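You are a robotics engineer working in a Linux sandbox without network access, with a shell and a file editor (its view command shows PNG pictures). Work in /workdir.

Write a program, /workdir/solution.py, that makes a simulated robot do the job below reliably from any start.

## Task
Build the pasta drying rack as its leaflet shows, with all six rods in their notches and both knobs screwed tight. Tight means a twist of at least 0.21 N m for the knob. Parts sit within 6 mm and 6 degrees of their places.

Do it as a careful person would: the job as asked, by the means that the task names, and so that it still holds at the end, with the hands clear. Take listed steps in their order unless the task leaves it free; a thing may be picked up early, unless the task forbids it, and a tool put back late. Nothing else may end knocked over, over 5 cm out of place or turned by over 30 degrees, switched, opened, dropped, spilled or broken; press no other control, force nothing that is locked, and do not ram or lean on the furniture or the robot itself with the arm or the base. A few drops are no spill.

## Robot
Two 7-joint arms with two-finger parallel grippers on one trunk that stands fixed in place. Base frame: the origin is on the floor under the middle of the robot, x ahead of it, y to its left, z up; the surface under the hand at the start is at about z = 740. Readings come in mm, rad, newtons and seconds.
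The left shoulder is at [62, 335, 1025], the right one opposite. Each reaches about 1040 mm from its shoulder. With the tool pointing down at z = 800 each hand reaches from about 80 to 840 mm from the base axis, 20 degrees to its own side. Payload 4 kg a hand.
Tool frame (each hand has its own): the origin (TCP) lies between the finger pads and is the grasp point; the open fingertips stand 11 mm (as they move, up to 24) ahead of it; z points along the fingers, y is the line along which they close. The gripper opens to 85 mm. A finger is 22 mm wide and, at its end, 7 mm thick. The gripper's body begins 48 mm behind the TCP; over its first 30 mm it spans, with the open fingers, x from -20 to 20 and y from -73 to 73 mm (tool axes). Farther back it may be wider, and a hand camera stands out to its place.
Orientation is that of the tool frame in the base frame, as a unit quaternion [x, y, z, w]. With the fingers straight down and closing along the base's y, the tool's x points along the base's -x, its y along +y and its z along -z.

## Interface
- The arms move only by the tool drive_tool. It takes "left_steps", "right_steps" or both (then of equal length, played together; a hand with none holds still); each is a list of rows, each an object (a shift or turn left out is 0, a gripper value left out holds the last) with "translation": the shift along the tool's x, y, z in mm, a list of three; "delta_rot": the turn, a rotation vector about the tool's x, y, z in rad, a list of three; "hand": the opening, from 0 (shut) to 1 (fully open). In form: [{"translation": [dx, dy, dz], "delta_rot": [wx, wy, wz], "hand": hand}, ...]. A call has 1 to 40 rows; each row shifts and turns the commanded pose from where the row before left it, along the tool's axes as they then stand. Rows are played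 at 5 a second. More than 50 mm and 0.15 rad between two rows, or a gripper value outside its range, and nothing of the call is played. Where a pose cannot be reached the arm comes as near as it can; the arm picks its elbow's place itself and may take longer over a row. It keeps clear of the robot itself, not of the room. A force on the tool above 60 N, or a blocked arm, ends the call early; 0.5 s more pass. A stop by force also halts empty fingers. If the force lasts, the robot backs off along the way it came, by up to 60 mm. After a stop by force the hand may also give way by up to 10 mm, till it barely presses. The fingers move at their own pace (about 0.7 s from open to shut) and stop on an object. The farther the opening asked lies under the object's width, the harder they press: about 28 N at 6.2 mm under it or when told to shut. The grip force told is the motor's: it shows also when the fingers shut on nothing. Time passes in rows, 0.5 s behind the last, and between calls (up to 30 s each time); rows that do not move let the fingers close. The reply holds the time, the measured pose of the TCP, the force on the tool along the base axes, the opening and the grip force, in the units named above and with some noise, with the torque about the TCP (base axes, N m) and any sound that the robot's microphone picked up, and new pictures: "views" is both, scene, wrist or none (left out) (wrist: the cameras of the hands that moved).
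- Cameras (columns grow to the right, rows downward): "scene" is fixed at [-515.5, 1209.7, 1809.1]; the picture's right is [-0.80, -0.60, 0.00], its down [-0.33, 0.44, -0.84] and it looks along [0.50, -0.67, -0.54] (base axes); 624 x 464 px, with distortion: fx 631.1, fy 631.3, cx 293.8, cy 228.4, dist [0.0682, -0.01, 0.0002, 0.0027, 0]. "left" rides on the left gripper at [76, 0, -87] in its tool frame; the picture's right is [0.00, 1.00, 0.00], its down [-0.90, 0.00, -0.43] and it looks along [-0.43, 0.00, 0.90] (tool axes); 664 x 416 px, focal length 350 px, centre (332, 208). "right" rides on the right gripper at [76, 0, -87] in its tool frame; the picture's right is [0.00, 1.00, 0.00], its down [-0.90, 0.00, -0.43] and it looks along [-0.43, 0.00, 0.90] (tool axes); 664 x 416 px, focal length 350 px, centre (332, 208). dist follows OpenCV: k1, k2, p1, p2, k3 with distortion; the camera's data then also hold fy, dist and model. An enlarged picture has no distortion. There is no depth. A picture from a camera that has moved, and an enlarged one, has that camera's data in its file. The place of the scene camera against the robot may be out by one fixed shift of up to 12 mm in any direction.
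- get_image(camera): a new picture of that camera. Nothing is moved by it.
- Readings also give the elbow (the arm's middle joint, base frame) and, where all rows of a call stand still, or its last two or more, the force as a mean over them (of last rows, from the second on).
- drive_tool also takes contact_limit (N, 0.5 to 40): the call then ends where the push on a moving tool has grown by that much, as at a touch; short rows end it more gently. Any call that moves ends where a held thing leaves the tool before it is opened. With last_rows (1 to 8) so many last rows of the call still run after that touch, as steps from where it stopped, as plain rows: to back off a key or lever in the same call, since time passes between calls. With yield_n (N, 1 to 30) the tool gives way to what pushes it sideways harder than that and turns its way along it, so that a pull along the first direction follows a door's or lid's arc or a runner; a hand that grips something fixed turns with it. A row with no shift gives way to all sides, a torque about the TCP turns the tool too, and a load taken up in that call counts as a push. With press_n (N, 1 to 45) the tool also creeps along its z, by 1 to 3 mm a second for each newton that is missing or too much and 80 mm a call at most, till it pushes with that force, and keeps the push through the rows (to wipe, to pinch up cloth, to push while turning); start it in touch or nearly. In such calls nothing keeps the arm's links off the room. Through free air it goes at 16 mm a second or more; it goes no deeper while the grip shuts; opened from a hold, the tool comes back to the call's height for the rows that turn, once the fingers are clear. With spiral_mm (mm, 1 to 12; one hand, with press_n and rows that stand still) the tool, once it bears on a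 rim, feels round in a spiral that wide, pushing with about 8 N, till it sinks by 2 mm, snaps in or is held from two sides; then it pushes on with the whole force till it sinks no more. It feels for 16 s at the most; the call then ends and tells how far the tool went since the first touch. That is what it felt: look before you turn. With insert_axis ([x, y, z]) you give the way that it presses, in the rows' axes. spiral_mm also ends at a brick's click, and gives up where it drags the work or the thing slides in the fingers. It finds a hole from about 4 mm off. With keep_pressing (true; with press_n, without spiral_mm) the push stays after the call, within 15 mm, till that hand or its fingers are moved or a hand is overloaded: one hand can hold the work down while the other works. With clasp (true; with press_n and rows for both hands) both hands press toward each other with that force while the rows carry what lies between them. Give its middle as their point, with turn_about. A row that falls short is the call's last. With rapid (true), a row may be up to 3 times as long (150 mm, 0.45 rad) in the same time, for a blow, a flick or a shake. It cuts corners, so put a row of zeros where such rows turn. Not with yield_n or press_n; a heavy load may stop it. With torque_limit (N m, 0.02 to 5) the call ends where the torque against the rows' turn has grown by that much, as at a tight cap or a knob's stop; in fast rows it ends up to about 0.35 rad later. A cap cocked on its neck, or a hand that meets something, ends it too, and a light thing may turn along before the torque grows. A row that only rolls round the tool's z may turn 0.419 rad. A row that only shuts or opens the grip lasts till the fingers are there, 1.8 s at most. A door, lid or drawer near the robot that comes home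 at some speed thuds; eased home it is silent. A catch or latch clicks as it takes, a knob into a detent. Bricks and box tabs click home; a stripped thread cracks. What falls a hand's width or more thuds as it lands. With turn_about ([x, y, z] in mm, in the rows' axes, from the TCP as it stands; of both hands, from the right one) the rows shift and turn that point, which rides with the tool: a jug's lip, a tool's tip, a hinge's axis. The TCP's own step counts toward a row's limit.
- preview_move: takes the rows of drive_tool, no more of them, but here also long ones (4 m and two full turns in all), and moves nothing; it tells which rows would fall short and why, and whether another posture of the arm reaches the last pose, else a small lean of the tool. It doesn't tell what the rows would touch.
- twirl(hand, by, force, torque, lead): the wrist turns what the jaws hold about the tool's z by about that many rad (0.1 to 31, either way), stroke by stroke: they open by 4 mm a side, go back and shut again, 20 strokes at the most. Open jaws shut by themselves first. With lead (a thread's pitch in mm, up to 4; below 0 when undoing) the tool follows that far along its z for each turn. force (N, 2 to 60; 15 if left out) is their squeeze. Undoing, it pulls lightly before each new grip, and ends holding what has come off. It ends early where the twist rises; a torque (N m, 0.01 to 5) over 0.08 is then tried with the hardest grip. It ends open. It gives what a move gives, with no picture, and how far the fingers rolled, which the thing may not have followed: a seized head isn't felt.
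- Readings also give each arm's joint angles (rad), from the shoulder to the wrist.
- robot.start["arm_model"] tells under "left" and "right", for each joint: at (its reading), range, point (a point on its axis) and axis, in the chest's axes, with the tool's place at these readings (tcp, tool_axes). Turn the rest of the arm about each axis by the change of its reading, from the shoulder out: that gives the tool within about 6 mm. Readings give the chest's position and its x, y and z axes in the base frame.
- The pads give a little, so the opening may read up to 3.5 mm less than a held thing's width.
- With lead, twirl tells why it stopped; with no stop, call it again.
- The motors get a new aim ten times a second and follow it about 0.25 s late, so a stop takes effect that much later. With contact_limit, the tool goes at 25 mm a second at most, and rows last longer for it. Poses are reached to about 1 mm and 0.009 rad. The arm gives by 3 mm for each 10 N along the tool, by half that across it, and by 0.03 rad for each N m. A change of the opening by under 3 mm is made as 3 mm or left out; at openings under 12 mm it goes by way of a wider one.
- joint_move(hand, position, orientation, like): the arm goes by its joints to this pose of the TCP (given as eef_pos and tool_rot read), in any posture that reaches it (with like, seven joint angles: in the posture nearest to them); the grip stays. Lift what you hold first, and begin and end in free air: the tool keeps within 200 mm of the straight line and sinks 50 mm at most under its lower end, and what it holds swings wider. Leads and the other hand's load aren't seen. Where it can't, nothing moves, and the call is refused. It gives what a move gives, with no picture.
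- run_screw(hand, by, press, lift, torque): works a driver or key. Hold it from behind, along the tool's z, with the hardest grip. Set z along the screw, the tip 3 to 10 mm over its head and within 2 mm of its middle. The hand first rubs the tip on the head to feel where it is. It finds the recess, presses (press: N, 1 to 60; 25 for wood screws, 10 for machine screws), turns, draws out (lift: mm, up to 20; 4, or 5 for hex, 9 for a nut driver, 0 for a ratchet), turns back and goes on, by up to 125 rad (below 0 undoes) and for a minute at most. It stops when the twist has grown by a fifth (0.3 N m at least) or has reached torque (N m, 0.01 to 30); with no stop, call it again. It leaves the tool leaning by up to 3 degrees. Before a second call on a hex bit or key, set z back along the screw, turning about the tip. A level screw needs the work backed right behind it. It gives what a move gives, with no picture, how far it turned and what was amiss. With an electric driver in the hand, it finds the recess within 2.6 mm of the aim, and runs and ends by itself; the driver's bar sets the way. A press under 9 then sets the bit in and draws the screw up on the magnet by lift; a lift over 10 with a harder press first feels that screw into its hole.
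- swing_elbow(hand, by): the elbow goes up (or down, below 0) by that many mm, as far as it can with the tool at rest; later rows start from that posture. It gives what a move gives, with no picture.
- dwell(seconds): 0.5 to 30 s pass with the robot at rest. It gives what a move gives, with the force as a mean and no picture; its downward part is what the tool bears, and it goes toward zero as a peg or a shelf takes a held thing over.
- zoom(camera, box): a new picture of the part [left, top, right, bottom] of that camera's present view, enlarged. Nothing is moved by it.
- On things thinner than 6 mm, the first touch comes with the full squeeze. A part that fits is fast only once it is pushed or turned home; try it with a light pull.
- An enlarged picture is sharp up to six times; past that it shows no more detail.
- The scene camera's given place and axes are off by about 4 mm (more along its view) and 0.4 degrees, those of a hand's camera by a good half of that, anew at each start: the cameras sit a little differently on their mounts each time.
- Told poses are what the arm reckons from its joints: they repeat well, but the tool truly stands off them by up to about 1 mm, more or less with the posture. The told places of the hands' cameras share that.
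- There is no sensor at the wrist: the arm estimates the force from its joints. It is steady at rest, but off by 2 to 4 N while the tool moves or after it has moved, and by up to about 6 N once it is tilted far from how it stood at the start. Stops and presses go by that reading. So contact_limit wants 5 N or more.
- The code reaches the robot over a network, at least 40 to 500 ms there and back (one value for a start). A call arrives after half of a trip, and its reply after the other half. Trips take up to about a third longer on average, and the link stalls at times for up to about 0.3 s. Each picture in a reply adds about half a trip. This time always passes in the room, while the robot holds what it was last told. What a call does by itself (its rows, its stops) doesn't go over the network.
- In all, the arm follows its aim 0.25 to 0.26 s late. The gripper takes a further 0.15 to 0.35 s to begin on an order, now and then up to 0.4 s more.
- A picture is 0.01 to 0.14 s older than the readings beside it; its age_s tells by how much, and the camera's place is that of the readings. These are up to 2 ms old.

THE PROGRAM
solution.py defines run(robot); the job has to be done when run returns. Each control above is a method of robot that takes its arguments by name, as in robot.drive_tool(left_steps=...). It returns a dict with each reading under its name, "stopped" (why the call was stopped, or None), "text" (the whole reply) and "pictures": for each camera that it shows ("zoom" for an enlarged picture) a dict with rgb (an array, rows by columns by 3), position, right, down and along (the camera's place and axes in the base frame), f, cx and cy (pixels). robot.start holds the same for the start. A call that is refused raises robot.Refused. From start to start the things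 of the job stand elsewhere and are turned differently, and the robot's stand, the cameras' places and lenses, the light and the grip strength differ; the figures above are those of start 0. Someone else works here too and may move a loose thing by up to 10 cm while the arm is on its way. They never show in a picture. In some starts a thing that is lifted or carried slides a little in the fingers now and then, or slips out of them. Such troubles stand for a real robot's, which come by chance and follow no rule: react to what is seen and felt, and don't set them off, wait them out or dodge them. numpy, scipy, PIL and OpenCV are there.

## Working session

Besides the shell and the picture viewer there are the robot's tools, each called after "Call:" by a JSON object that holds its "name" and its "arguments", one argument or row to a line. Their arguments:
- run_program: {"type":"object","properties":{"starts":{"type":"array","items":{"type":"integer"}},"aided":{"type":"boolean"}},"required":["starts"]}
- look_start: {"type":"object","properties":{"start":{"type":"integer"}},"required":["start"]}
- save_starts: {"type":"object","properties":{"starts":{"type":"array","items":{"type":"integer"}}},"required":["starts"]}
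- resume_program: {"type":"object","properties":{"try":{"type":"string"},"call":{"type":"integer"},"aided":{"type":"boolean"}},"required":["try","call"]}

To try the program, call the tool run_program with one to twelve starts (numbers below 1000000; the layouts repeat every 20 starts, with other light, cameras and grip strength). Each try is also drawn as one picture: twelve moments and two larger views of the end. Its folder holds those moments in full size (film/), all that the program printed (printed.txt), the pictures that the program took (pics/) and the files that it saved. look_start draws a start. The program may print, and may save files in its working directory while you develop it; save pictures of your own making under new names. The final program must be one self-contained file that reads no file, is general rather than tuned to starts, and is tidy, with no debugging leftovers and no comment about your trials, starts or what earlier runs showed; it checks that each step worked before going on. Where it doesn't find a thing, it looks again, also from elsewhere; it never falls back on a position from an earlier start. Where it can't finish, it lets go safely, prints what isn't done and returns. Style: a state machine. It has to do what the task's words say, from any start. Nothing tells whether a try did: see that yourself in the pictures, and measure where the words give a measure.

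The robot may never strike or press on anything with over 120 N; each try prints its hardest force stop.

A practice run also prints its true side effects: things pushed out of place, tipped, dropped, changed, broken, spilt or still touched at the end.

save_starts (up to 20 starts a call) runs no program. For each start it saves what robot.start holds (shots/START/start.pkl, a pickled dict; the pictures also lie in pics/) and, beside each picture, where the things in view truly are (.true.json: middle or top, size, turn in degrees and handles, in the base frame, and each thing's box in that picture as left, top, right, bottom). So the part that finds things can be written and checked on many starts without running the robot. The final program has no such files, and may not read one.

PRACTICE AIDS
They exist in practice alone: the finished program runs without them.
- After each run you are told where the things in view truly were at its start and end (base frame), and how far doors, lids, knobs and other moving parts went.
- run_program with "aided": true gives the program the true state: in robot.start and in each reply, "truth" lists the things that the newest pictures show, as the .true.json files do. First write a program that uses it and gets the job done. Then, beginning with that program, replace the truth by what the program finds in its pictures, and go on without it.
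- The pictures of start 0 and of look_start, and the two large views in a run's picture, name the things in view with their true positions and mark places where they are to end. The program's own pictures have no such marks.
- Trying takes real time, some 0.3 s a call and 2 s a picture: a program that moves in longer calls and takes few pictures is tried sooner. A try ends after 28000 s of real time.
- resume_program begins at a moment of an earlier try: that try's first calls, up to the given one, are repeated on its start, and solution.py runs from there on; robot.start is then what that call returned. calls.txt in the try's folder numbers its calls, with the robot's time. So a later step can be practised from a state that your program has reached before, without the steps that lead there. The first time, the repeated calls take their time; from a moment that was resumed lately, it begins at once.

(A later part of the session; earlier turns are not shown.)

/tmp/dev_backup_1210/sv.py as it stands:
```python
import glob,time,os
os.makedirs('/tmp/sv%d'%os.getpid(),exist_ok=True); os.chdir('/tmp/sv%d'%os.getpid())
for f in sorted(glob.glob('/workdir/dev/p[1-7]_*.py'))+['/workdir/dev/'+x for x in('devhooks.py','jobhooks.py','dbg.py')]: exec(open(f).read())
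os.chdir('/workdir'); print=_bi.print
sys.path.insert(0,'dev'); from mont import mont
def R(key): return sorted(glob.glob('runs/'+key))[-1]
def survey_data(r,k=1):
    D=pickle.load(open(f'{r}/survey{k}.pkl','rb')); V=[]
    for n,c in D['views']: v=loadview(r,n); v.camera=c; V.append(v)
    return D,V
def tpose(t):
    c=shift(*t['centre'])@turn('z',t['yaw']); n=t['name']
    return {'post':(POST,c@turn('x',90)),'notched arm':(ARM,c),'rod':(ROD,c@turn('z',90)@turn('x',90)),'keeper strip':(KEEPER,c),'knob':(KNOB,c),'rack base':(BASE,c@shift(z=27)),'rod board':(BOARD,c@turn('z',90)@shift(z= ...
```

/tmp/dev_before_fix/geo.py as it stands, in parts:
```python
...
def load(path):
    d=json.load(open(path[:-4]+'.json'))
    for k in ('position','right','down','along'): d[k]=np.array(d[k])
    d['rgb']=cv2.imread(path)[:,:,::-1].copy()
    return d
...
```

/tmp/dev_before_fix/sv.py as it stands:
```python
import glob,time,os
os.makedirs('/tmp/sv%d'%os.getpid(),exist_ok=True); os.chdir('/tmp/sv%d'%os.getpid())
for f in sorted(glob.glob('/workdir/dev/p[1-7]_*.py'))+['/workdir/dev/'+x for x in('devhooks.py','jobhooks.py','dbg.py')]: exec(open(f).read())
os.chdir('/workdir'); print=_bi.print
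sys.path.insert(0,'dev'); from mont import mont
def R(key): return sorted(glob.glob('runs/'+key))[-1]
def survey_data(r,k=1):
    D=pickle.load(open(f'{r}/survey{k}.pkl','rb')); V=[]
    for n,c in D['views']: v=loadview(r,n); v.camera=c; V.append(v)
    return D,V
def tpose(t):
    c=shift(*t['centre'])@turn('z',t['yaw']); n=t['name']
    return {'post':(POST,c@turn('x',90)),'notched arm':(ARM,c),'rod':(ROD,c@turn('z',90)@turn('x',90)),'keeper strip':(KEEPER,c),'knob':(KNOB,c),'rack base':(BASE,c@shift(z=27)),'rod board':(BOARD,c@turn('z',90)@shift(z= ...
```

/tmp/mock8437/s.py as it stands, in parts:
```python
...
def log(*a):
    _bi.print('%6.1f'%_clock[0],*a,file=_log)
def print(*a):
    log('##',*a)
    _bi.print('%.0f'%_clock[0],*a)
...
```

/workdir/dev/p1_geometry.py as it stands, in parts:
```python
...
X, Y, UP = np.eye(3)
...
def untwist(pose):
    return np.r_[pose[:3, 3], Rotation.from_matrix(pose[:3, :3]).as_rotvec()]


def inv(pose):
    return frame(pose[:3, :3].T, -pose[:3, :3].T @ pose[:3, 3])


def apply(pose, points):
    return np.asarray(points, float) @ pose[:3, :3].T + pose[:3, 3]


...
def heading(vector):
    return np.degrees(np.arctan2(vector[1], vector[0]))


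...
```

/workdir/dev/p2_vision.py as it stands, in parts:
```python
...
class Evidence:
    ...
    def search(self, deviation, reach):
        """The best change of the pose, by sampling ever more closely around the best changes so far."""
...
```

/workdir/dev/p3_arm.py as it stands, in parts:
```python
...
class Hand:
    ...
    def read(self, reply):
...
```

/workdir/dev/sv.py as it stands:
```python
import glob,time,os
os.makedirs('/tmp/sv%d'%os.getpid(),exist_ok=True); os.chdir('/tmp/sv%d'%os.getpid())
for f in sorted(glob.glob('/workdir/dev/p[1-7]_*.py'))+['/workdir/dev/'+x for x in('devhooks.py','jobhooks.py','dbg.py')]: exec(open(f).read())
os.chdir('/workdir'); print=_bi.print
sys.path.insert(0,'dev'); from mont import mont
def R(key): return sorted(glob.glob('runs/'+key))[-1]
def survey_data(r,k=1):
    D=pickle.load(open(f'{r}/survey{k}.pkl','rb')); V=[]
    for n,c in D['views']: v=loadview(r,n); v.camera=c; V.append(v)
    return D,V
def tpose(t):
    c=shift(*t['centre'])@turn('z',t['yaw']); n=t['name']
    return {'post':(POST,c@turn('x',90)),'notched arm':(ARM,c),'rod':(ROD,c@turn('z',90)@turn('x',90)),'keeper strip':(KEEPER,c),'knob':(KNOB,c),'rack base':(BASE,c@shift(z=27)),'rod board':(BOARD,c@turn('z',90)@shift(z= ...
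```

```bash
cd /workdir; export OMP_NUM_THREADS=1; cat dev/t32.py; python3 dev/t32.py post runs/020 | cut -c1-220
```

```text
import re,glob,numpy as np,sys
name=sys.argv[1]
for r in sorted(glob.glob('runs/02[0-9]_start*')):
    if r<sys.argv[2]: continue
    L=open(r+'/log.txt').read().split('\n'); cur=None; st=''
    for l in L:
        m=re.search(r'STATE (\w+)',l)
        if m:
            st=m[1]
            if st in('approach','finish') and cur: print(r[5:],' '.join(cur)); cur=None
            m=re.search(r'^ *([\d.]+) STATE approach call \d+ '+name+r' (\w+) tilt (\S+).*-> \S+ \S+ \S+ \[(\S+),',l)
            if m: cur=[m[1],m[2][0],m[3],'yaw',m[4]]
        if cur is None: continue
        m=re.search(r'guarded \w+ left \[(.*?)\]',l)
        if m and st=='insert': cur.append('G%.0f'%float(m[1].split()[2]))
        m=re.search(r'first touch: \[(.*?)\]',l)
        if m: cur.append('S[%s]'%m[1].replace(' ',''))
        m=re.search(r'descended \[(.*)\] dt',l)
        if m and st=='insert': cur.append('d%.1f'%max(np.hypot(*p[:2]) for p in eval('['+m[1]+']')))
        if '## ' in l and 'misfit' not in l: cur.append('<'+l.split('## ')[1][:38]+'>')
020_start48 154.5 l 39/49 yaw 25.9 d0.3 G2
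020_start48 258.0 l 40/50 yaw -154.4 d0.5 G37
020_start49 153.6 l 40/49 yaw 13.6 d0.6 G35
020_start49 256.5 l 40/49 yaw -166.4 d0.2 G35 S[-3.3,2.8,-0.5] <CHOOSE: no loose post is in sight> <CHOOSE: no loose post is in sight> <CHOOSE: no loose post is in sight> <CHOOSE: no loose post is in sight>
020_start50 132.5 l 39/49 yaw 87.7 <PICK: the post slipped out of the left>
020_start50 251.4 l 39/49 yaw 87.1 <ALIGN: the base is not where it was> <LAY_DOWN: a pose is out of the left ar> <LAY_DOWN: a pose is out of the left ar> <LAY_DOWN: a pose is out of the left ar> <LAY_DOWN: a pose is out
020_start51 145.0 l 39/49 yaw 167.4 d0.3 G35
020_start51 256.6 l 40/49 yaw 167.3 d0.3 G36
020_start52 145.8 l 40/50 yaw 83.4 d0.8 G36 S[2.2,2.1,-2.0]
020_start52 262.4 l 44/44 yaw -96.0 d0.4 G4
020_start53 152.1 l 40/49 yaw 69.9 d0.3 G22 <CHECK: the base is not where it was>
020_start53 335.7 l 49/39 yaw -110.3 d0.9 G3
020_start54 145.5 l 39/50 yaw 2.3 d0.3 G38
020_start54 237.0 l 40/49 yaw -178.0 d0.2 G37
020_start55 131.2 l 40/49 yaw 163.4 d0.4 G35
020_start55 231.1 l 39/50 yaw 163.5 d0.2 G2
021_start56 145.6 l 40/50 yaw 30.4 d0.4 G34 d0.4 G17 S[-3.6,-0.3,-8.8] d0.2 G18 d0.1 G1
021_start56 336.2 l 40/50 yaw -149.9 d0.4 G34
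021_start57 163.3 l 40/49 yaw 88.1 d0.2 G2
021_start57 274.4 l 45/45 yaw -91.9 d0.7 G3
021_start58 139.4 l 30/59 yaw 179.9 d1.0 G37 S[-9.2,-0.3,-0.3] <CHECK: the base is not where it was>
021_start58 335.9 l 30/60 yaw -1.1 d0.4 G2
021_start59 139.6 l 40/49 yaw 174.5 d1.0 G2
021_start59 246.9 l 40/50 yaw -5.7 d0.1 G4
021_start60 147.6 l 40/49 yaw 13.9 d0.1 G2
021_start60 253.6 l 44/45 yaw -166.2 d0.8 G35 S[-0.6,-3.8,-0.6]
021_start61 141.5 l 40/50 yaw 92.2 d0.4 G3
021_start61 239.2 l 39/49 yaw -87.4 d1.0 G3
021_start62 142.1 l 44/45 yaw -104.5 d0.2 G3
021_start62 242.9 l 45/45 yaw -105.1 d0.8 G3
021_start63 134.1 l 40/49 yaw 96.0 d1.0 G2
021_start63 234.8 l 44/45 yaw -83.9 d0.3 G3
021_start64 161.2 l 40/49 yaw 163.5 d0.3 G2
021_start64 270.9 l 40/49 yaw 163.0 d1.5 G4
021_start65 146.6 l 40/50 yaw 16.8 d0.2 G2
021_start65 251.8 l 40/49 yaw -163.2 d0.5 G35
021_start66 137.7 l 40/49 yaw 29.3 d0.0 G38
021_start66 245.2 l 40/50 yaw -151.3 <PICK: the fingers missed the post>
021_start66 345.4 l 39/50 yaw -151.0 d0.5 G44 S[0.2,0.8,-0.2] d0.2 G44 S[0.2,0.6,-0.1] d0.3 G44 S[0.3,0.4,-0.6] d0.3 G44 S[-0.3,-0.5,-0.2] d0.2 G44 S[-1.4,-0.1,-0.4] d0.4 G44 d0.7 G22 S[0.4,1.6,-2.9] d0.6 G23 S[-0.9,2.6,
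021_start67 146.9 l 40/49 yaw 85.7 d0.6 G2
021_start67 265.1 l 45/44 yaw -93.8 d0.2 G2
023_start68 134.7 l 40/50 yaw 25.8 d0.4 G2
023_start68 227.0 l 39/50 yaw -154.3 d0.5 G35 S[-3.1,0.0,-2.9] d0.2 G32 S[-1.9,-4.6,-2.1] d0.3 G30 <CHOOSE: no post is in sight that can b> <CHOOSE: no post is in sight that can b> <CHOOSE: no post is in sight that can b
023_start69 170.9 l 40/50 yaw 13.7 <PICK: the fingers met something on the>
023_start69 297.6 l 40/50 yaw 13.7 d0.4 G2
023_start69 413.4 l 39/49 yaw -166.4 d0.4 G35
023_start70 141.7 l 39/50 yaw 87.5 d0.2 G2
023_start70 251.3 l 44/45 yaw -92.1 <ALIGN: the post has slid too far in th>
023_start70 398.4 l 44/45 yaw -92.7 d0.3 G35
023_start71 132.4 l 39/50 yaw 167.2 d0.6 G5
023_start71 232.6 l 40/49 yaw 167.4 d0.1 G2
023_start72 156.9 l 39/50 yaw 83.3 <PICK: the fingers met something on the>
023_start72 276.5 l 40/50 yaw 83.4 d1.0 G2
023_start72 379.8 l 19/20 yaw 0.0
023_start72 429.1 r 40/49 yaw 83.6 d0.1 G2
023_start73 143.2 l 40/50 yaw 69.6 d1.1 G3
023_start73 243.9 l 50/39 yaw -110.4 <ALIGN: the post slipped out of the lef>
023_start73 334.8 l 49/40 yaw -110.4 d1.0 G3
023_start74 151.8 l 40/50 yaw 2.2 d1.1 G1
023_start74 253.4 l 40/50 yaw -177.5 d0.7 G36
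023_start75 149.7 l 39/50 yaw 163.3 d0.3 G2
023_start75 256.5 l 40/49 yaw 163.5 d0.7 G36
023_start77 150.0 l 39/50 yaw 87.9 d0.3 G3
023_start77 254.5 l 45/45 yaw -92.0 d0.2 G2
023_start78 146.1 l 30/60 yaw 180.0 d0.2 G1
023_start78 252.8 l 29/59 yaw 0.3 d0.2 G2
023_start80 160.2 l 40/50 yaw 13.9 d0.1 G2
023_start80 281.1 l 45/44 yaw -166.0 d0.5 G36 S[-5.1,-6.5,-0.2] <CHECK: the base is not where it was>
023_start86 138.3 l 40/50 yaw 29.3 d0.1 G2
023_start86 241.1 l 39/50 yaw -150.8 d0.7 G35
```

```bash
cd /workdir; for r in runs/02[013]_start*; do awk -v r=${r#runs/} '/STATE approach/{k=$6; y=$0} /STATE insert/{ins=1} /STATE (check|align|recover)/{ins=0} ins&&k=="post"&&(/>>/||/STOP/)&&!/contact_limit|push on/{print r, substr($0,1,260)}' $r/log.txt; done | grep -i -E "sank|sunk|spiral|touch" | head -40
```

```text
020_start48  342.5    STOP left stopped in row 1 (left hand): it sank and bears again, or is held from two sides; the commanded pose is now the measured one
020_start49  248.5    STOP left stopped in row 1 (left hand): it sank and bears again, or is held from two sides; the commanded pose is now the measured one
020_start49  349.0    >> left the left tool went since the first touch: [-3.3, 2.8, -0.5]
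020_start51  247.6    STOP left stopped in row 1 (left hand): it sank and bears again, or is held from two sides; the commanded pose is now the measured one
020_start51  329.1    STOP left stopped in row 1 (left hand): it sank and bears again, or is held from two sides; the commanded pose is now the measured one
020_start52  253.6    >> left the left tool went since the first touch: [2.2, 2.1, -2.0]
020_start53  247.8    STOP left stopped in row 1 (left hand): it sank and bears again, or is held from two sides; the commanded pose is now the measured one
020_start54  229.1    STOP left stopped in row 1 (left hand): it sank and bears again, or is held from two sides; the commanded pose is now the measured one
020_start54  298.7    STOP left stopped in row 1 (left hand): it sank and bears again, or is held from two sides; the commanded pose is now the measured one
020_start55  223.6    STOP left stopped in row 1 (left hand): it sank and bears again, or is held from two sides; the commanded pose is now the measured one
021_start56  253.1    STOP left stopped in row 1 (left hand): it sank and bears again, or is held from two sides; the commanded pose is now the measured one
021_start56  290.2    >> left the left tool went since the first touch: [-3.6, -0.3, -8.8]
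021_start56  306.0    STOP left stopped in row 1 (left hand): it sank and bears again, or is held from two sides; the commanded pose is now the measured one
021_start56  415.7    STOP left stopped in row 1 (left hand): it sank and bears again, or is held from two sides; the commanded pose is now the measured one
021_start58  255.7    >> left the left tool went since the first touch: [-9.2, -0.3, -0.3]
021_start60  338.2    >> left the left tool went since the first touch: [-0.6, -3.8, -0.6]
021_start65  335.3    STOP left stopped in row 1 (left hand): it sank and bears again, or is held from two sides; the commanded pose is now the measured one
021_start66  236.9    STOP left stopped in row 1 (left hand): it sank and bears again, or is held from two sides; the commanded pose is now the measured one
021_start66  466.8    >> left the left tool went since the first touch: [0.2, 0.8, -0.2]
021_start66  499.6    >> left the left tool went since the first touch: [0.2, 0.6, -0.1]
021_start66  528.5    >> left the left tool went since the first touch: [0.3, 0.4, -0.6]
021_start66  561.1    >> left the left tool went since the first touch: [-0.3, -0.5, -0.2]
021_start66  590.2    >> left the left tool went since the first touch: [-1.4, -0.1, -0.4]
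021_start66  631.5    STOP left stopped in row 1 (left hand): it sank and bears again, or is held from two sides; the commanded pose is now the measured one
021_start66  666.3    >> left the left tool went since the first touch: [0.4, 1.6, -2.9]
021_start66  700.4    >> left the left tool went since the first touch: [-0.9, 2.6, -4.1]
021_start66  734.8    >> left the left tool went since the first touch: [-0.6, 1.5, -3.8]
021_start66  769.1    >> left the left tool went since the first touch: [3.5, 1.0, -4.0]
021_start66  803.4    >> left the left tool went since the first touch: [1.0, 1.5, -3.6]
021_start66  830.3    >> left the left tool went since the first touch: [-0.1, -5.5, -4.1]
021_start66  857.7    >> left the left tool went since the first touch: [0.0, 0.0, -2.4]
021_start66  892.1    >> left the left tool went since the first touch: [0.0, 0.1, -2.8]
021_start66  919.2    >> left the left tool went since the first touch: [-0.1, 1.7, -3.0]
021_start66  949.7    >> left the left tool went since the first touch: [0.6, 1.8, -3.3]
023_start68  306.4    >> left the left tool went since the first touch: [-3.1, 0.0, -2.9]
023_start68  331.5    >> left the left tool went since the first touch: [-1.9, -4.6, -2.1]
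023_start69  494.9    STOP left stopped in row 1 (left hand): it sank and bears again, or is held from two sides; the commanded pose is now the measured one
023_start70  500.3    STOP left stopped in row 1 (left hand): it sank and bears again, or is held from two sides; the commanded pose is now the measured one
023_start74  325.7    STOP left stopped in row 1 (left hand): it sank and bears again, or is held from two sides; the commanded pose is now the measured one
023_start75  334.3    STOP left stopped in row 1 (left hand): it sank and bears again, or is held from two sides; the commanded pose is now the measured one
```

```bash
cd /workdir; export OMP_NUM_THREADS=1; cat > dev/t34.py <<'EOF'
exec(open('dev/sv.py').read())
import re
VERBOSE[0]=False
for r in sorted(glob.glob('runs/02[013]_*')):
    s=''; seq=[]; k=''
    for l in open(r+'/log.txt'):
        m=re.search(r'STATE (\w+)',l)
        if m:
            if s=='insert' and k=='post' and seq:
                P=[pickle.load(open(f'{r}/v{n:03d}.pkl','rb')) for n in dict.fromkeys(seq)]
                T0=P[0]['tool']; L0=P[0]['load'][1]
                ax=np.array([np.cross(T0[:3,1],UP),T0[:3,1],UP])
                nose=[apply(p['tool']@L0,(0,0,-112)) for p in P]
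                print(r[5:],'tool heading %4.0f'%heading(T0[:3,2]),'at',T0[:2,3].round(),'z %.0f'%(nose[0][2]-758),[ (ax@(n-nose[0])).round(1).tolist() for n in nose[1:3]], 'y in hand %.2f'%apply(L0,(0,0,-112))[1],'%.2f'%apply(L0,(0,0,-42))[1])
            s=m[1]; seq=[]
            if s=='approach': k=l.split()[5]
        m=re.search(r'^ *([\d.]+) +fit post\* \[(\d+)\]',l)
        if m and s=='insert': seq.append(int(m[2]))
EOF
python3 dev/t34.py
```

```text
020_start48 tool heading  -64 at [492. 220.] z -0 [] y in hand 0.28 -0.01
020_start48 tool heading  117 at [297.  95.] z 35 [[4.4, -0.4, -35.2]] y in hand 0.16 0.21
020_start49 tool heading  -75 at [508. 122.] z 34 [[-0.2, -0.7, -34.1]] y in hand -0.69 -0.46
020_start49 tool heading  104 at [292.  40.] z 33 [[2.8, 2.0, -33.8]] y in hand -0.08 -0.05
020_start51 tool heading   77 at [501. 160.] z 33 [[0.4, 0.4, -33.4]] y in hand 0.24 0.05
020_start51 tool heading   77 at [277. 211.] z 33 [[-0.3, 0.5, -33.2]] y in hand 0.35 0.04
020_start52 tool heading   -6 at [385. -26.] z 33 [[2.5, 1.5, -35.5]] y in hand 0.29 0.00
020_start52 tool heading  173 at [440. 201.] z 1 [] y in hand 0.03 0.16
020_start53 tool heading  -20 at [349. -17.] z 21 [[-0.1, -0.1, -19.7]] y in hand -0.25 0.00
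020_start53 tool heading  160 at [456. 190.] z 1 [] y in hand 0.21 0.06
020_start54 tool heading  -88 at [495. 119.] z 36 [[-1.5, -1.0, -34.4]] y in hand 0.08 0.04
020_start54 tool heading   92 at [265.  79.] z 34 [[3.4, 0.3, -35.6]] y in hand 0.13 0.02
020_start55 tool heading   74 at [281. 191.] z 33 [[0.4, 0.8, -34.0]] y in hand 0.40 0.31
020_start55 tool heading   74 at [501. 125.] z -0 [] y in hand 0.39 0.18
021_start56 tool heading  -60 at [495. 210.] z 32 [[1.3, 0.3, -22.8], [0.7, -0.5, -16.7]] y in hand -0.28 -0.40
021_start56 tool heading  120 at [315.  64.] z 31 [[6.2, 0.7, -35.6]] y in hand -0.00 0.32
021_start57 tool heading   -2 at [393. -78.] z -0 [] y in hand -0.33 -0.04
021_start57 tool heading  178 at [430. 150.] z 1 [] y in hand 0.01 -0.03
021_start58 tool heading   90 at [363. 151.] z 32 [[0.0, 8.1, -33.2]] y in hand 0.30 0.14
021_start58 tool heading  -91 at [584. 175.] z -1 [] y in hand -0.23 -0.05
021_start59 tool heading   85 at [281. 177.] z -1 [] y in hand 0.36 0.19
021_start59 tool heading  -95 at [513. 182.] z 1 [] y in hand 0.15 0.21
021_start60 tool heading  -76 at [510.  82.] z -0 [] y in hand -0.76 -0.72
021_start60 tool heading  105 at [296.  -3.] z 34 [[-2.5, 0.6, -33.9]] y in hand -0.35 -0.61
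021_start61 tool heading    3 at [405.   6.] z 1 [] y in hand -0.50 -0.29
021_start61 tool heading -178 at [429. 238.] z 1 [] y in hand -0.03 -0.33
021_start62 tool heading  165 at [441. 257.] z 1 [] y in hand 0.08 0.05
021_start62 tool heading  165 at [381.  34.] z 1 [] y in hand -0.23 0.05
021_start63 tool heading    6 at [433.  26.] z -0 [] y in hand -0.00 -0.13
021_start63 tool heading -174 at [439. 258.] z 1 [] y in hand 0.12 -0.12
021_start64 tool heading   73 at [272. 153.] z -1 [] y in hand 0.53 0.58
021_start64 tool heading   73 at [492.  86.] z 1 [] y in hand 0.65 0.55
021_start65 tool heading  -73 at [551. 172.] z -0 [] y in hand -0.21 -0.01
021_start65 tool heading  107 at [340.  78.] z 33 [[0.0, -0.2, -33.5]] y in hand 0.14 0.32
021_start66 tool heading  -61 at [548. 233.] z 37 [[-0.3, -0.8, -33.8]] y in hand -0.40 -0.35
021_start66 tool heading  116 at [361. 100.] z 38 [[0.3, 0.1, -0.4], [-0.2, 0.2, -0.2]] y in hand -0.19 -0.59
021_start66 tool heading  116 at [362. 100.] z 37 [[-7.7, 2.0, -26.5], [0.3, -2.0, -21.8]] y in hand 0.13 -0.67
021_start67 tool heading   -3 at [408.  16.] z 0 [] y in hand -0.17 -0.07
021_start67 tool heading  176 at [454. 244.] z 0 [] y in hand -0.24 0.05
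023_start68 tool heading  -64 at [492. 221.] z -0 [] y in hand -0.35 -0.38
023_start68 tool heading  115 at [298.  93.] z 32 [[0.9, 2.8, -3.0], [0.1, 0.4, -2.9]] y in hand -0.25 0.11
023_start69 tool heading  -76 at [507. 122.] z -1 [] y in hand -0.59 -0.44
023_start69 tool heading  104 at [292.  40.] z 33 [[0.7, 0.1, -33.6]] y in hand -0.07 0.00
023_start70 tool heading   -2 at [417.  53.] z -1 [] y in hand -0.04 -0.03
023_start70 tool heading  177 at [455. 281.] z 32 [[0.3, -0.2, -33.6]] y in hand -0.19 0.14
023_start71 tool heading   77 at [501. 160.] z 3 [] y in hand 0.49 0.13
023_start71 tool heading   77 at [276. 210.] z 1 [] y in hand 0.25 0.07
023_start72 tool heading   -6 at [385. -26.] z 0 [] y in hand -0.20 -0.03
023_start72 tool heading   -7 at [411. 202.] z -1 [] y in hand 0.07 -0.02
023_start73 tool heading  -20 at [349. -16.] z 1 [] y in hand 0.43 0.32
023_start73 tool heading  160 at [457. 188.] z 1 [] y in hand 0.21 0.25
023_start74 tool heading  -88 at [493. 118.] z -1 [] y in hand -1.02 -0.77
023_start74 tool heading   93 at [266.  74.] z 34 [[4.1, -0.4, -35.9]] y in hand -0.51 -0.56
023_start75 tool heading   74 at [281. 191.] z -0 [] y in hand -0.17 -0.02
023_start75 tool heading   74 at [501. 124.] z 34 [[-0.4, 0.6, -33.6]] y in hand -0.13 -0.14
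023_start77 tool heading   -1 at [391. -78.] z 0 [] y in hand 0.04 0.06
023_start77 tool heading  178 at [429. 151.] z 1 [] y in hand -0.14 0.14
023_start78 tool heading   90 at [364. 150.] z -1 [] y in hand -0.35 -0.61
023_start78 tool heading  -89 at [593. 181.] z -1 [] y in hand -0.80 -0.71
023_start80 tool heading  -75 at [511.  80.] z 0 [] y in hand -0.43 -0.29
023_start80 tool heading  105 at [295.  -2.] z 34 [[-4.6, 6.8, -34.0]] y in hand 0.05 -0.13
023_start86 tool heading  -61 at [550. 234.] z 0 [] y in hand -0.28 -0.20
023_start86 tool heading  120 at [364.  95.] z 34 [[0.6, -0.2, -34.0]] y in hand 0.02 -0.02
```

```bash
cd /workdir; export OMP_NUM_THREADS=1; cat > dev/t35.py <<'EOF'
exec(open('dev/sv.py').read())
import re
VERBOSE[0]=False
def V(r,n): return pickle.load(open(f'{r}/v{n:03d}.pkl','rb'))
for r in sorted(glob.glob('runs/02[013]_*')):
    s=''; seq=[]; k=''; first=None
    for l in open(r+'/log.txt'):
        m=re.search(r'STATE (\w+)',l)
        if m:
            if s=='insert' and k=='post' and seq:
                P=[V(r,n) for n in dict.fromkeys(seq)]
                T0=P[0]['tool']; L0=P[0]['load'][1]; La=V(r,first)['load'][1]
                ax=np.array([np.cross(T0[:3,1],UP),T0[:3,1],UP])
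                nose=[apply(p['tool']@L0,(0,0,-112)) for p in P]
                dr=ax@(apply(T0@L0,(0,0,-112))-apply(T0@La,(0,0,-112)))
                print(r[5:],'head %4.0f'%heading(T0[:3,2]),'z %3.0f'%(nose[0][2]-758),'drift',dr.round(1),'ang %.1f'%np.degrees(untwist(La@inv(La)@L0@inv(La))[4]),[ (ax@(n-nose[0])).round(1).tolist() for n in nose[1:2]])
            s=m[1]; seq=[]
            if s=='approach': k=l.split()[5]; first=None
        m=re.search(r'^ *([\d.]+) +fit post\* \[(\d+)\]',l)
        if m and s=='insert': seq.append(int(m[2]))
        if m and s=='pick' and first is None: first=int(m[2])
EOF
python3 dev/t35.py
```

```text
020_start48 head  -64 z  -0 drift [-0.1 -0.8 -0.1] ang 0.0 []
020_start48 head  117 z  35 drift [-0.6  0.1 -2.3] ang 0.2 [[4.4, -0.4, -35.2]]
020_start49 head  -75 z  34 drift [-0.4 -0.9 -0.1] ang 0.1 [[-0.2, -0.7, -34.1]]
020_start49 head  104 z  33 drift [-0.2 -0.1 -0.3] ang 0.1 [[2.8, 2.0, -33.8]]
020_start51 head   77 z  33 drift [0.4 0.1 0. ] ang -0.2 [[0.4, 0.4, -33.4]]
020_start51 head   77 z  33 drift [ 0.2  0.2 -0.2] ang -0.1 [[-0.3, 0.5, -33.2]]
020_start52 head   -6 z  33 drift [-0.6 -0.5 -0.8] ang 0.2 [[2.5, 1.5, -35.5]]
020_start52 head  173 z   1 drift [-3.8  0.1  1.5] ang 1.3 []
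020_start53 head  -20 z  21 drift [-3.  -0.  -9.8] ang 2.6 [[-0.1, -0.1, -19.7]]
020_start53 head  160 z   1 drift [-0.4 -0.1  0.1] ang 0.1 []
020_start54 head  -88 z  36 drift [ -4.    0.7 -24.2] ang 2.9 [[-1.5, -1.0, -34.4]]
020_start54 head   92 z  34 drift [-0.6  0.1 -1.3] ang 0.2 [[3.4, 0.3, -35.6]]
020_start55 head   74 z  33 drift [-0.5  0.4 -0.6] ang 0.2 [[0.4, 0.8, -34.0]]
020_start55 head   74 z  -0 drift [-0.3  0.1 -0.3] ang 0.1 []
021_start56 head  -60 z  32 drift [-0.  -0.5 -1.1] ang 2.8 [[1.3, 0.3, -22.8]]
021_start56 head  120 z  31 drift [ 5.   0.2 -4.1] ang -1.4 [[6.2, 0.7, -35.6]]
021_start57 head   -2 z  -0 drift [-1.   0.3 -0.4] ang 0.4 []
021_start57 head  178 z   1 drift [-0.7  0.4  0.2] ang 0.2 []
021_start58 head   90 z  32 drift [ 0.3 -0.  -0.3] ang -0.1 [[0.0, 8.1, -33.2]]
021_start58 head  -91 z  -1 drift [-0.1 -0.2 -0.2] ang 0.0 []
021_start59 head   85 z  -1 drift [-0.   0.4 -0.2] ang 0.0 []
021_start59 head  -95 z   1 drift [-3.1  0.2  1.6] ang 1.1 []
021_start60 head  -76 z  -0 drift [ 0.3 -0.7 -0.3] ang -0.1 []
021_start60 head  105 z  34 drift [ 1.   0.4 -0.7] ang -0.3 [[-2.5, 0.6, -33.9]]
021_start61 head    3 z   1 drift [-0.7  0.3 -0.4] ang 0.3 []
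021_start61 head -178 z   1 drift [-0.5 -0.4  0.4] ang 0.2 []
021_start62 head  165 z   1 drift [-0.   0.2  0.1] ang -0.0 []
021_start62 head  165 z   1 drift [-0.8  0.2  0.2] ang 0.3 []
021_start63 head    6 z  -0 drift [-0.5 -0.8 -0.4] ang 0.2 []
021_start63 head -174 z   1 drift [-0.6  0.4  0.3] ang 0.2 []
021_start64 head   73 z  -1 drift [ 0.2  0.7 -0.4] ang -0.1 []
021_start64 head   73 z   1 drift [-1.8 -0.2  0.7] ang 0.7 []
021_start65 head  -73 z  -0 drift [-0.6 -0.4 -3. ] ang 0.3 []
021_start65 head  107 z  33 drift [ 0.5  0.3 -0.4] ang -0.2 [[0.0, -0.2, -33.5]]
021_start66 head  -61 z  37 drift [-3.8 -0.5 -4.1] ang 1.4 [[-0.3, -0.8, -33.8]]
021_start66 head  116 z  38 drift [ 0.1 -0.3  0.5] ang -0.0 [[0.3, 0.1, -0.4]]
021_start66 head  116 z  37 drift [1.9 0.  1.2] ang -0.7 [[-7.7, 2.0, -26.5]]
021_start67 head   -3 z   0 drift [-0.7 -0.4 -0.5] ang 0.3 []
021_start67 head  176 z   0 drift [-1.   0.2  0.1] ang 0.4 []
023_start68 head  -64 z  -0 drift [ 0.1 -0.5 -0.3] ang -0.0 []
023_start68 head  115 z  32 drift [ 5.   0.5 -3.7] ang -1.7 [[0.9, 2.8, -3.0]]
023_start69 head  -76 z  -1 drift [-0.2 -0.3 -0.7] ang 0.1 []
023_start69 head  104 z  33 drift [ 0.8 -0.  -0.3] ang -0.3 [[0.7, 0.1, -33.6]]
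023_start70 head   -2 z  -1 drift [-0.8  0.1 -0.7] ang 0.3 []
023_start70 head  177 z  32 drift [-1.3  0.5  0.1] ang 0.5 [[0.3, -0.2, -33.6]]
023_start71 head   77 z   3 drift [ 0.2 -0.2  0.1] ang -0.1 []
023_start71 head   77 z   1 drift [0.1 0.2 0.8] ang -0.0 []
023_start72 head   -6 z   0 drift [-0.3  0.4 -0.1] ang 0.1 []
023_start72 head   -7 z  -1 drift [-0.5  0.  -0.5] ang 0.2 []
023_start73 head  -20 z   1 drift [-0.3 -0.  -2.8] ang 0.1 []
023_start73 head  160 z   1 drift [-0.7 -0.1 -2.1] ang 0.3 []
023_start74 head  -88 z  -1 drift [-0.4 -1.4 -0.6] ang 0.1 []
023_start74 head   93 z  34 drift [ 2.7  0.1 -2.5] ang 0.7 [[4.1, -0.4, -35.9]]
023_start75 head   74 z  -0 drift [ 0.1  0.6 -0.3] ang -0.1 []
023_start75 head   74 z  34 drift [ 0.7 -0.2 -0.4] ang -0.2 [[-0.4, 0.6, -33.6]]
023_start77 head   -1 z   0 drift [ 0.4  0.  -0.4] ang -0.1 []
023_start77 head  178 z   1 drift [-1.   0.7  0.3] ang 0.4 []
023_start78 head   90 z  -1 drift [ 0.  -0.4 -0.5] ang -0.0 []
023_start78 head  -89 z  -1 drift [-0.4 -1.  -2.3] ang 0.1 []
023_start80 head  -75 z   0 drift [-0.2 -0.4 -0.2] ang 0.1 []
023_start80 head  105 z  34 drift [-0.2  0.2 -0.2] ang 0.1 [[-4.6, 6.8, -34.0]]
023_start86 head  -61 z   0 drift [ 0.  -0.4 -0.1] ang -0.0 []
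023_start86 head  120 z  34 drift [-0.   0.1 -0.7] ang 0.0 [[0.6, -0.2, -34.0]]
```

```bash
cd /workdir; export OMP_NUM_THREADS=1; sed -i "s/'G%.0f'/'G%.1f'/" dev/t32.py; python3 dev/t32.py "notched arm" runs/020 | cut -c1-170; echo; python3 dev/t32.py "keeper strip" runs/020 | cut -c1-170
```

```text
020_start48 353.2 l 0/0 yaw -154.3 d0.2 G1.8
020_start48 425.8 l 0/0 yaw 25.7 d0.2 G2.1
020_start51 338.2 l 0/0 yaw 166.9 d0.2 G2.0
020_start51 407.9 l 0/0 yaw -13.1 d0.8 G1.7
020_start52 326.0 l 1/0 yaw 83.8 <PICK: the notched arm can't be made ou>
020_start52 435.1 l 11/0 yaw 83.5 d0.1 G3.0
020_start52 523.6 l 0/0 yaw -96.5 d0.5 G1.8
020_start53 432.2 l 0/0 yaw 69.7 d0.7 G2.0
020_start53 504.6 l 0/0 yaw -110.3 d0.1 G2.0
020_start54 306.5 l 0/0 yaw -177.6 d1.1 G0.8
020_start54 372.0 l 1/0 yaw 2.4 d0.4 G3.8
020_start55 297.6 l 1/0 yaw 163.8 d0.2 G2.0
020_start55 353.4 l 0/0 yaw -16.2 d0.5 G2.0
021_start56 425.2 l 15/0 yaw -150.0 d0.5 G1.8
021_start56 515.5 l 0/0 yaw 30.0 <ALIGN: the notched arm slipped out of >
021_start56 636.7 l 0/0 yaw 30.2 d0.4 G3.4
021_start57 358.7 l 0/0 yaw 88.4 d0.9 G2.6
021_start57 431.8 l 1/0 yaw -91.6 d0.4 G2.1
021_start58 416.9 l 0/0 yaw 179.0 d0.3 G1.2
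021_start58 481.0 l 0/0 yaw -1.0 <ALIGN: a post of the rack is not where>
021_start58 607.0 l 0/0 yaw -1.1 <APPROACH: the notched arm is not where>
021_start58 716.6 l 0/0 yaw -1.0 d0.1 G0.9
021_start59 315.5 l 0/0 yaw 174.5 d0.7 G1.2
021_start59 379.4 l 0/0 yaw -5.5 d0.4 G3.2
021_start60 347.4 l 0/0 yaw -165.5 d0.8 G2.2
021_start60 432.0 l 0/0 yaw 14.5 d0.4 G1.4
021_start61 305.5 l 0/0 yaw 92.2 d1.1 G2.0
021_start61 370.2 l 0/0 yaw -87.8 d0.6 G2.9
021_start62 318.6 l 1/0 yaw 75.3 d0.3 G1.5
021_start62 392.5 l 0/0 yaw -104.7 d0.1 G2.6
021_start63 299.4 l 1/0 yaw 96.0 d0.2 G2.0
021_start63 356.1 l 22/14 yaw -84.0 d0.6 G1.4
021_start64 358.1 l 1/0 yaw 163.3 d0.5 G0.4
021_start64 442.0 l 0/0 yaw -16.7 d0.4 G2.6
021_start65 344.4 l 0/0 yaw -163.0 d0.1 G2.1
021_start65 413.6 l 1/0 yaw 17.0 d0.4 G1.7
021_start67 341.0 l 0/0 yaw 85.8 d0.4 G2.5
021_start67 416.3 l 0/0 yaw -94.2 d0.5 G2.6
023_start69 505.4 l 9/0 yaw -166.3 d0.4 G1.8
023_start69 593.5 l 0/0 yaw 13.7 d0.4 G1.5
023_start70 506.0 l 0/0 yaw 87.4 d0.2 G1.2
023_start70 576.8 l 15/15 yaw -92.6 d0.1 G2.7
023_start71 308.5 l 0/0 yaw 166.9 d0.2 G0.5
023_start71 375.7 l 0/0 yaw -13.1 d0.1 G1.8
023_start72 498.8 l 0/0 yaw 83.5 d0.3 G1.6
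023_start72 585.5 l 12/0 yaw -96.5 d1.0 G2.8
023_start73 430.1 l 0/0 yaw -110.6 <PICK: the notched arm slipped out of t>
023_start73 523.4 l 0/0 yaw -110.4 d0.6 G2.5
023_start73 613.4 l 0/0 yaw 69.6 d0.3 G2.1
023_start74 333.9 l 0/0 yaw -177.3 d0.1 G2.4
023_start74 397.4 l 0/0 yaw 2.7 d0.3 G3.6
023_start75 343.6 l 0/0 yaw 163.8 d0.8 G1.5
023_start75 418.5 l 0/0 yaw -16.2 d0.4 G2.4
023_start77 314.2 l 0/0 yaw 88.2 d0.3 G2.1
023_start77 372.7 l 0/0 yaw -91.8 d0.2 G2.2
023_start78 326.8 l 0/0 yaw -179.1 d0.3 G1.3
023_start78 392.1 l 0/0 yaw 0.9 d0.3 G2.8
023_start80 456.1 l 0/0 yaw -165.5 d0.2 G1.8
023_start80 549.7 l 0/0 yaw 14.5 d0.4 G1.9
023_start86 314.3 l 7/0 yaw -150.4 d0.2 G2.1
023_start86 373.1 l 0/0 yaw 29.6 d0.4 G2.8

020_start48 1031.6 l 0/0 yaw 25.7 d0.4 G6.4
020_start48 1100.2 r 19/19 yaw -154.3 d0.6 G1.9
020_start51 896.2 l 0/0 yaw -13.1 d0.7 G4.1 <CHOOSE: no keeper strip can be gripped>
020_start51 1093.0 r 0/0 yaw 167.3 d0.3 G2.2
020_start52 983.2 l 18/0 yaw -96.5
020_start52 1002.5 l 12/0 yaw -96.5 d0.7 G2.5
020_start52 1055.5 l 13/0 yaw 83.5 d0.3 G1.3
020_start53 999.9 r 1/0 yaw -110.3 d0.4 G2.6
020_start53 1077.4 l 20/20 yaw 69.7 d0.7 G2.2
020_start54 918.1 r 5/0 yaw -177.6 d0.7 G3.8
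020_start54 1003.0 l 1/0 yaw -177.6 <PICK: the keeper strip slipped out of >
020_start54 1106.8 l 16/0 yaw 2.2
020_start54 1151.2 l 13/0 yaw 2.2 d0.2 G3.9
020_start54 1215.9 l 3/0 yaw 2.2 d0.3 G3.6
020_start55 770.3 r 0/0 yaw 163.8 d1.1 G5.0 <CHOOSE: no keeper strip can be gripped>
020_start55 917.3 l 13/0 yaw -16.3 d0.1 G7.0 d0.1 G1.1
021_start56 1330.4 r 2/0 yaw -149.7 d0.3 G2.6
021_start56 1416.2 l 1/0 yaw 30.3 d0.1 G0.5
021_start57 959.7 r 1/0 yaw -91.6 d0.1 G3.9
021_start57 1030.7 r 1/0 yaw -91.6 d0.1 G2.4
021_start59 880.6 l 1/0 yaw -5.5 d0.2 G2.6
021_start59 942.6 r 10/9 yaw 174.5 d0.4 G2.8
021_start61 878.8 r 1/0 yaw -87.8 d0.6 G2.6
021_start61 945.0 l 1/0 yaw -87.8 d1.2 G3.0
021_start62 950.5 r 1/0 yaw 75.3 d0.4 G3.3
021_start62 1022.1 l 20/19 yaw 75.3 d0.4 G3.1
021_start64 996.3 r 1/0 yaw 163.3 d0.3 G3.8
021_start64 1087.4 l 10/10 yaw -16.7 d0.3 G0.5
021_start65 962.6 l 1/0 yaw -163.0 d0.4 G2.7
021_start65 1039.5 r 1/0 yaw 17.0 <ALIGN: the keeper strip slipped out of> <CHOOSE: no keeper strip can be gripped> <CHOOSE: no keeper strip can be gripped> <CHOOSE: no k
021_start67 1012.0 r 1/0 yaw 85.8 d0.5 G2.9
021_start67 1098.1 l 1/0 yaw 85.8 d0.8 G2.3
022_start65 1188.9 r 0/0 yaw 2.8
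022_start65 1249.5 r 0/0 yaw -163.1 d0.6 G3.0
023_start69 1188.7 r 1/0 yaw -166.3 d0.4 G3.5
023_start69 1289.3 l 10/9 yaw 13.7 d0.7 G1.9
023_start70 1102.4 l 1/0 yaw 87.4 d0.5 G4.1
023_start70 1178.8 r 30/29 yaw -92.6 d0.1 G0.5
023_start71 801.5 l 1/0 yaw -13.1 d0.4 G2.9
023_start71 859.7 r 10/9 yaw -13.1 d0.6 G4.7
023_start72 1132.5 r 1/0 yaw -96.5 d0.4 G2.2
023_start72 1223.8 l 9/9 yaw -96.5 d0.2 G2.6
023_start74 927.6 r 1/0 yaw 2.7 d0.4 G5.3
023_start74 997.5 r 10/10 yaw -177.3 d0.8 G1.8
023_start75 945.2 l 1/0 yaw -16.2 d0.2 G6.5
023_start75 1030.5 l 3/0 yaw 163.8 d0.3 G3.7
023_start75 1119.6 r 1/0 yaw 163.8 d0.2 G2.5
023_start77 854.8 r 1/0 yaw 88.2 d0.2 G1.8
023_start77 926.6 r 1/0 yaw -91.8 d0.1 G1.7
023_start78 880.2 r 1/0 yaw 0.9 d0.4 G4.4
023_start78 957.3 r 29/29 yaw -179.1 d0.6 G2.6
023_start80 1116.4 r 1/0 yaw 14.5 d1.1 G2.3
023_start80 1191.8 r 10/10 yaw -165.5 d0.2 G1.5
023_start86 885.3 r 1/0 yaw -150.4 d0.4 G3.1
023_start86 969.6 l 9/9 yaw 29.6 d1.1 G0.8
```

```bash
cd /workdir; for r in runs/02[0-3]_start*; do echo "${r#runs/}: $(grep -a 'misfit review' $r/log.txt | awk '{gsub(/[\[\]]/," "); printf "%s ", $6}' | cut -c1-120)"; done
```

```text
020_start48: 1.6 1.9 1.4 1.8 1.7 2.4 1.7 1.7 1.5 2.4 2.1 2.3 1.4 1.4 
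020_start49: 
020_start50: 
020_start51: 1.1 0.8 1. 0.7 1.5 0.6 1.3 0.9 2.6 2.1 3.2 1.1 2.8 1.2 
020_start52: 1.3 2.7 1.2 0.9 1.2 1.4 2.9 2.1 0.9 1.9 0.8 1.9 1.5 1.7 
020_start53: 1.6 2. 1.8 1.6 1.5 1.6 2.2 1.6 2.5 1.4 2.4 2. 1. 1. 
020_start54: 1.2 0.9 4.1 1.2 0.8 1.2 0.9 1.5 4. 1.5 2.2 2. 1.5 0.7 
020_start55: 1. 1.2 1.7 1.5 1.5 1.7 0.3 2.5 1.2 2.3 0.6 2.5 1.9 1.2 
021_start56: 4.7 2.2 0.6 1. 0.6 1.5 5. 1.7 2.5 1.5 2.6 1.4 2.1 3.1 
021_start57: 3.7 3. 2.3 3.2 1.6 3.2 3.3 4.9 3.3 5. 3.2 5.1 2.4 2.9 
021_start58: 
021_start59: 1. 1. 0.4 0.7 1. 0.8 0.9 1.5 0.8 3.2 3.5 2. 1.1 1.4 
021_start60: 
021_start61: 3.4 4.3 3.9 3.3 2.6 3.2 4.5 4.1 4.9 3.7 4.2 4. 3. 2.8 
021_start62: 3.7 4.1 2.5 3.6 1.7 3.4 1.9 2.2 2.2 1.5 1.1 1.1 1. 0.9 
021_start63: 
021_start64: 1.3 1.5 1.2 1.9 1.3 2. 0.9 1.9 1.1 1.2 1. 0.8 3.3 1.9 
021_start65: 0.9 0.7 0.8 1.5 0.9 1.5 
021_start66: 
021_start67: 1.4 1. 1.7 1.1 2.2 0.9 3.4 3. 3.2 3.2 3.2 2.9 1.5 2.3 
022_start65: 
023_start68: 
023_start69: 1.9 0.8 1.5 2.6 2.8 2.4 
023_start70: 2.2 0.5 2.2 1. 2.4 1.2 
023_start71: 0.4 0.5 0.3 0.7 0.4 0.8 
023_start72: 0.8 1. 0.7 1.8 0.5 0.9 
023_start73: 7.1 7. 6.7 5.8 8.1 8.6 
023_start74: 0.6 0.9 0.7 0.4 0.5 0.4 
023_start75: 0.3 0.5 0.2 0.3 0.4 0.6 
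023_start77: 1.2 1.3 0.2 1.8 0.6 1.3 
023_start78: 2.9 1.2 3.1 1.2 0.5 1.5 
023_start80: 0.8 1.5 1.3 0.8 1.6 1.2 
023_start86: 0.7 1. 0.6 0.7 1.1 1. 
```

```bash
cd /workdir; grep -a -n "STATE review" runs/023_start73/log.txt; awk '/STATE review/{f=1} f{print; n++} n>70{exit}' runs/023_start73/log.txt | grep -v -E "jump|creep" | cut -c1-200
```

```text
761:1201.6 STATE review call 795
1201.6 STATE review call 795
1212.5    fit arm [140, 141] [363.3, -22.9, 948.9] [69.5, 0.2, -0.0] d [-0.35 0.02 -0.61 -0.05 -0.04 -0.10] sup 0.76 len 1812
1212.5    fit arm [140, 141] [444.6, 192.8, 948.3] [-110.4, 0.0, 0.2] d [0.31 0.35 -0.22 0.32 0.29 -0.27] sup 0.74 len 1896
1212.5    best rod [140, 141] [428.8, 77.5, 960.2] [-20.6, -0.0, 89.6] d [-2.17 6.59 -1.66 -0.36 0.05 0.02] sup 0.81 len 909
1212.5 ## misfit review rod [7.1 0.4] [428.8  77.5 960.2] ([431.0, 77.0, 953.0], 70.0, 11)
1212.5    best rod [140, 141] [376.1, 92.6, 960.0] [-20.7, 0.3, 88.8] d [-0.75 6.46 2.57 -1.23 -0.01 -0.33] sup 0.75 len 961
1212.5 ## misfit review rod [7.  1.2] [376.1  92.6 960. ] ([378.0, 95.0, 953.0], 70.0, 11)
1212.5    best rod [140, 141] [459.4, 64.2, 959.7] [-20.3, 0.0, 90.5] d [-2.78 6.05 0.06 0.45 0.35 -0.00] sup 0.76 len 924
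1212.5 ## misfit review rod [6.7 0.6] [459.4  64.2 959.7] ([462.0, 64.0, 953.0], 70.0, 11)
1212.5    best rod [140, 141] [346.1, 107.3, 959.3] [-20.5, -0.0, 90.0] d [-0.00 5.79 -0.64 0.00 0.17 0.01] sup 0.67 len 960
1212.5 ## misfit review rod [5.8 0.2] [346.1 107.3 959.3] ([346.0, 106.0, 953.0], 70.0, 11)
1212.5    best rod [140, 141] [490.0, 52.6, 960.7] [-20.5, -0.4, 90.0] d [-4.12 7.00 0.27 0.04 0.17 0.41] sup 0.80 len 926
1212.5 ## misfit review rod [8.1 0.2] [490.   52.6 960.7] ([494.0, 52.0, 953.0], 70.0, 11)
1212.5    best rod [140, 141] [314.8, 118.0, 961.9] [-20.6, 0.1, 89.0] d [0.94 8.52 0.18 -0.96 0.08 -0.07] sup 0.78 len 957
1212.5 ## misfit review rod [8.6 1. ] [314.8 118.  961.9] ([314.0, 118.0, 953.0], 69.0, 11)
1212.5 STATE choose call 803
1229.0    best rod [142, 143, 144] [434.1, 85.8, 952.5] [-20.5, -20.8, 89.9] d [2.14 -7.66 1.29 0.27 0.01 20.74] sup 0.76 len 1342
1241.7    best rod [145, 146, 147] [377.9, 94.3, 953.3] [-20.4, 1.0, 89.8] d [1.14 -6.62 -2.29 1.05 0.25 -0.63] sup 0.74 len 1412
1257.3    best rod [148, 149, 150] [462.0, 63.6, 953.3] [-20.5, -1.4, 89.8] d [2.61 -6.47 -0.19 -0.69 -0.22 1.37] sup 0.70 len 1374
1270.1    best rod [151, 152, 153] [345.8, 106.0, 953.8] [-20.4, 0.5, 89.8] d [0.15 -5.49 1.28 -0.20 0.06 -0.56] sup 0.84 len 1390
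1286.5    best rod [154, 155, 156] [493.6, 51.5, 953.9] [-20.5, -2.1, 89.8] d [3.82 -6.89 -0.19 -0.25 -0.07 1.67] sup 0.83 len 1393
1301.0    best rod [157, 158, 159] [313.5, 117.7, 952.6] [-20.7, 2.4, 89.8] d [-1.15 -9.33 0.66 0.71 -0.09 -2.32] sup 0.79 len 1386
1301.0 ## misfit choose rod [11.4  0.1] [434.1  85.8 952.5] ([431.0, 77.0, 953.0], 70.0, 11)
1301.0 ## misfit choose rod [0.6 0.3] [377.9  94.3 953.3] ([378.0, 95.0, 953.0], 70.0, 11)
1301.0 STATE choose call 863
1301.0 ## misfit choose rod [11.4  0.1] [434.1  85.8 952.5] ([431.0, 77.0, 953.0], 70.0, 11)
1301.0 STATE approach call 863 rod right tilt 0/0 [313.5, 117.7, 952.6] [-20.7, 0.0, 89.8] -> [430.2, 75.2, 953.6] [-20.6, 0.0, 90.0]
```

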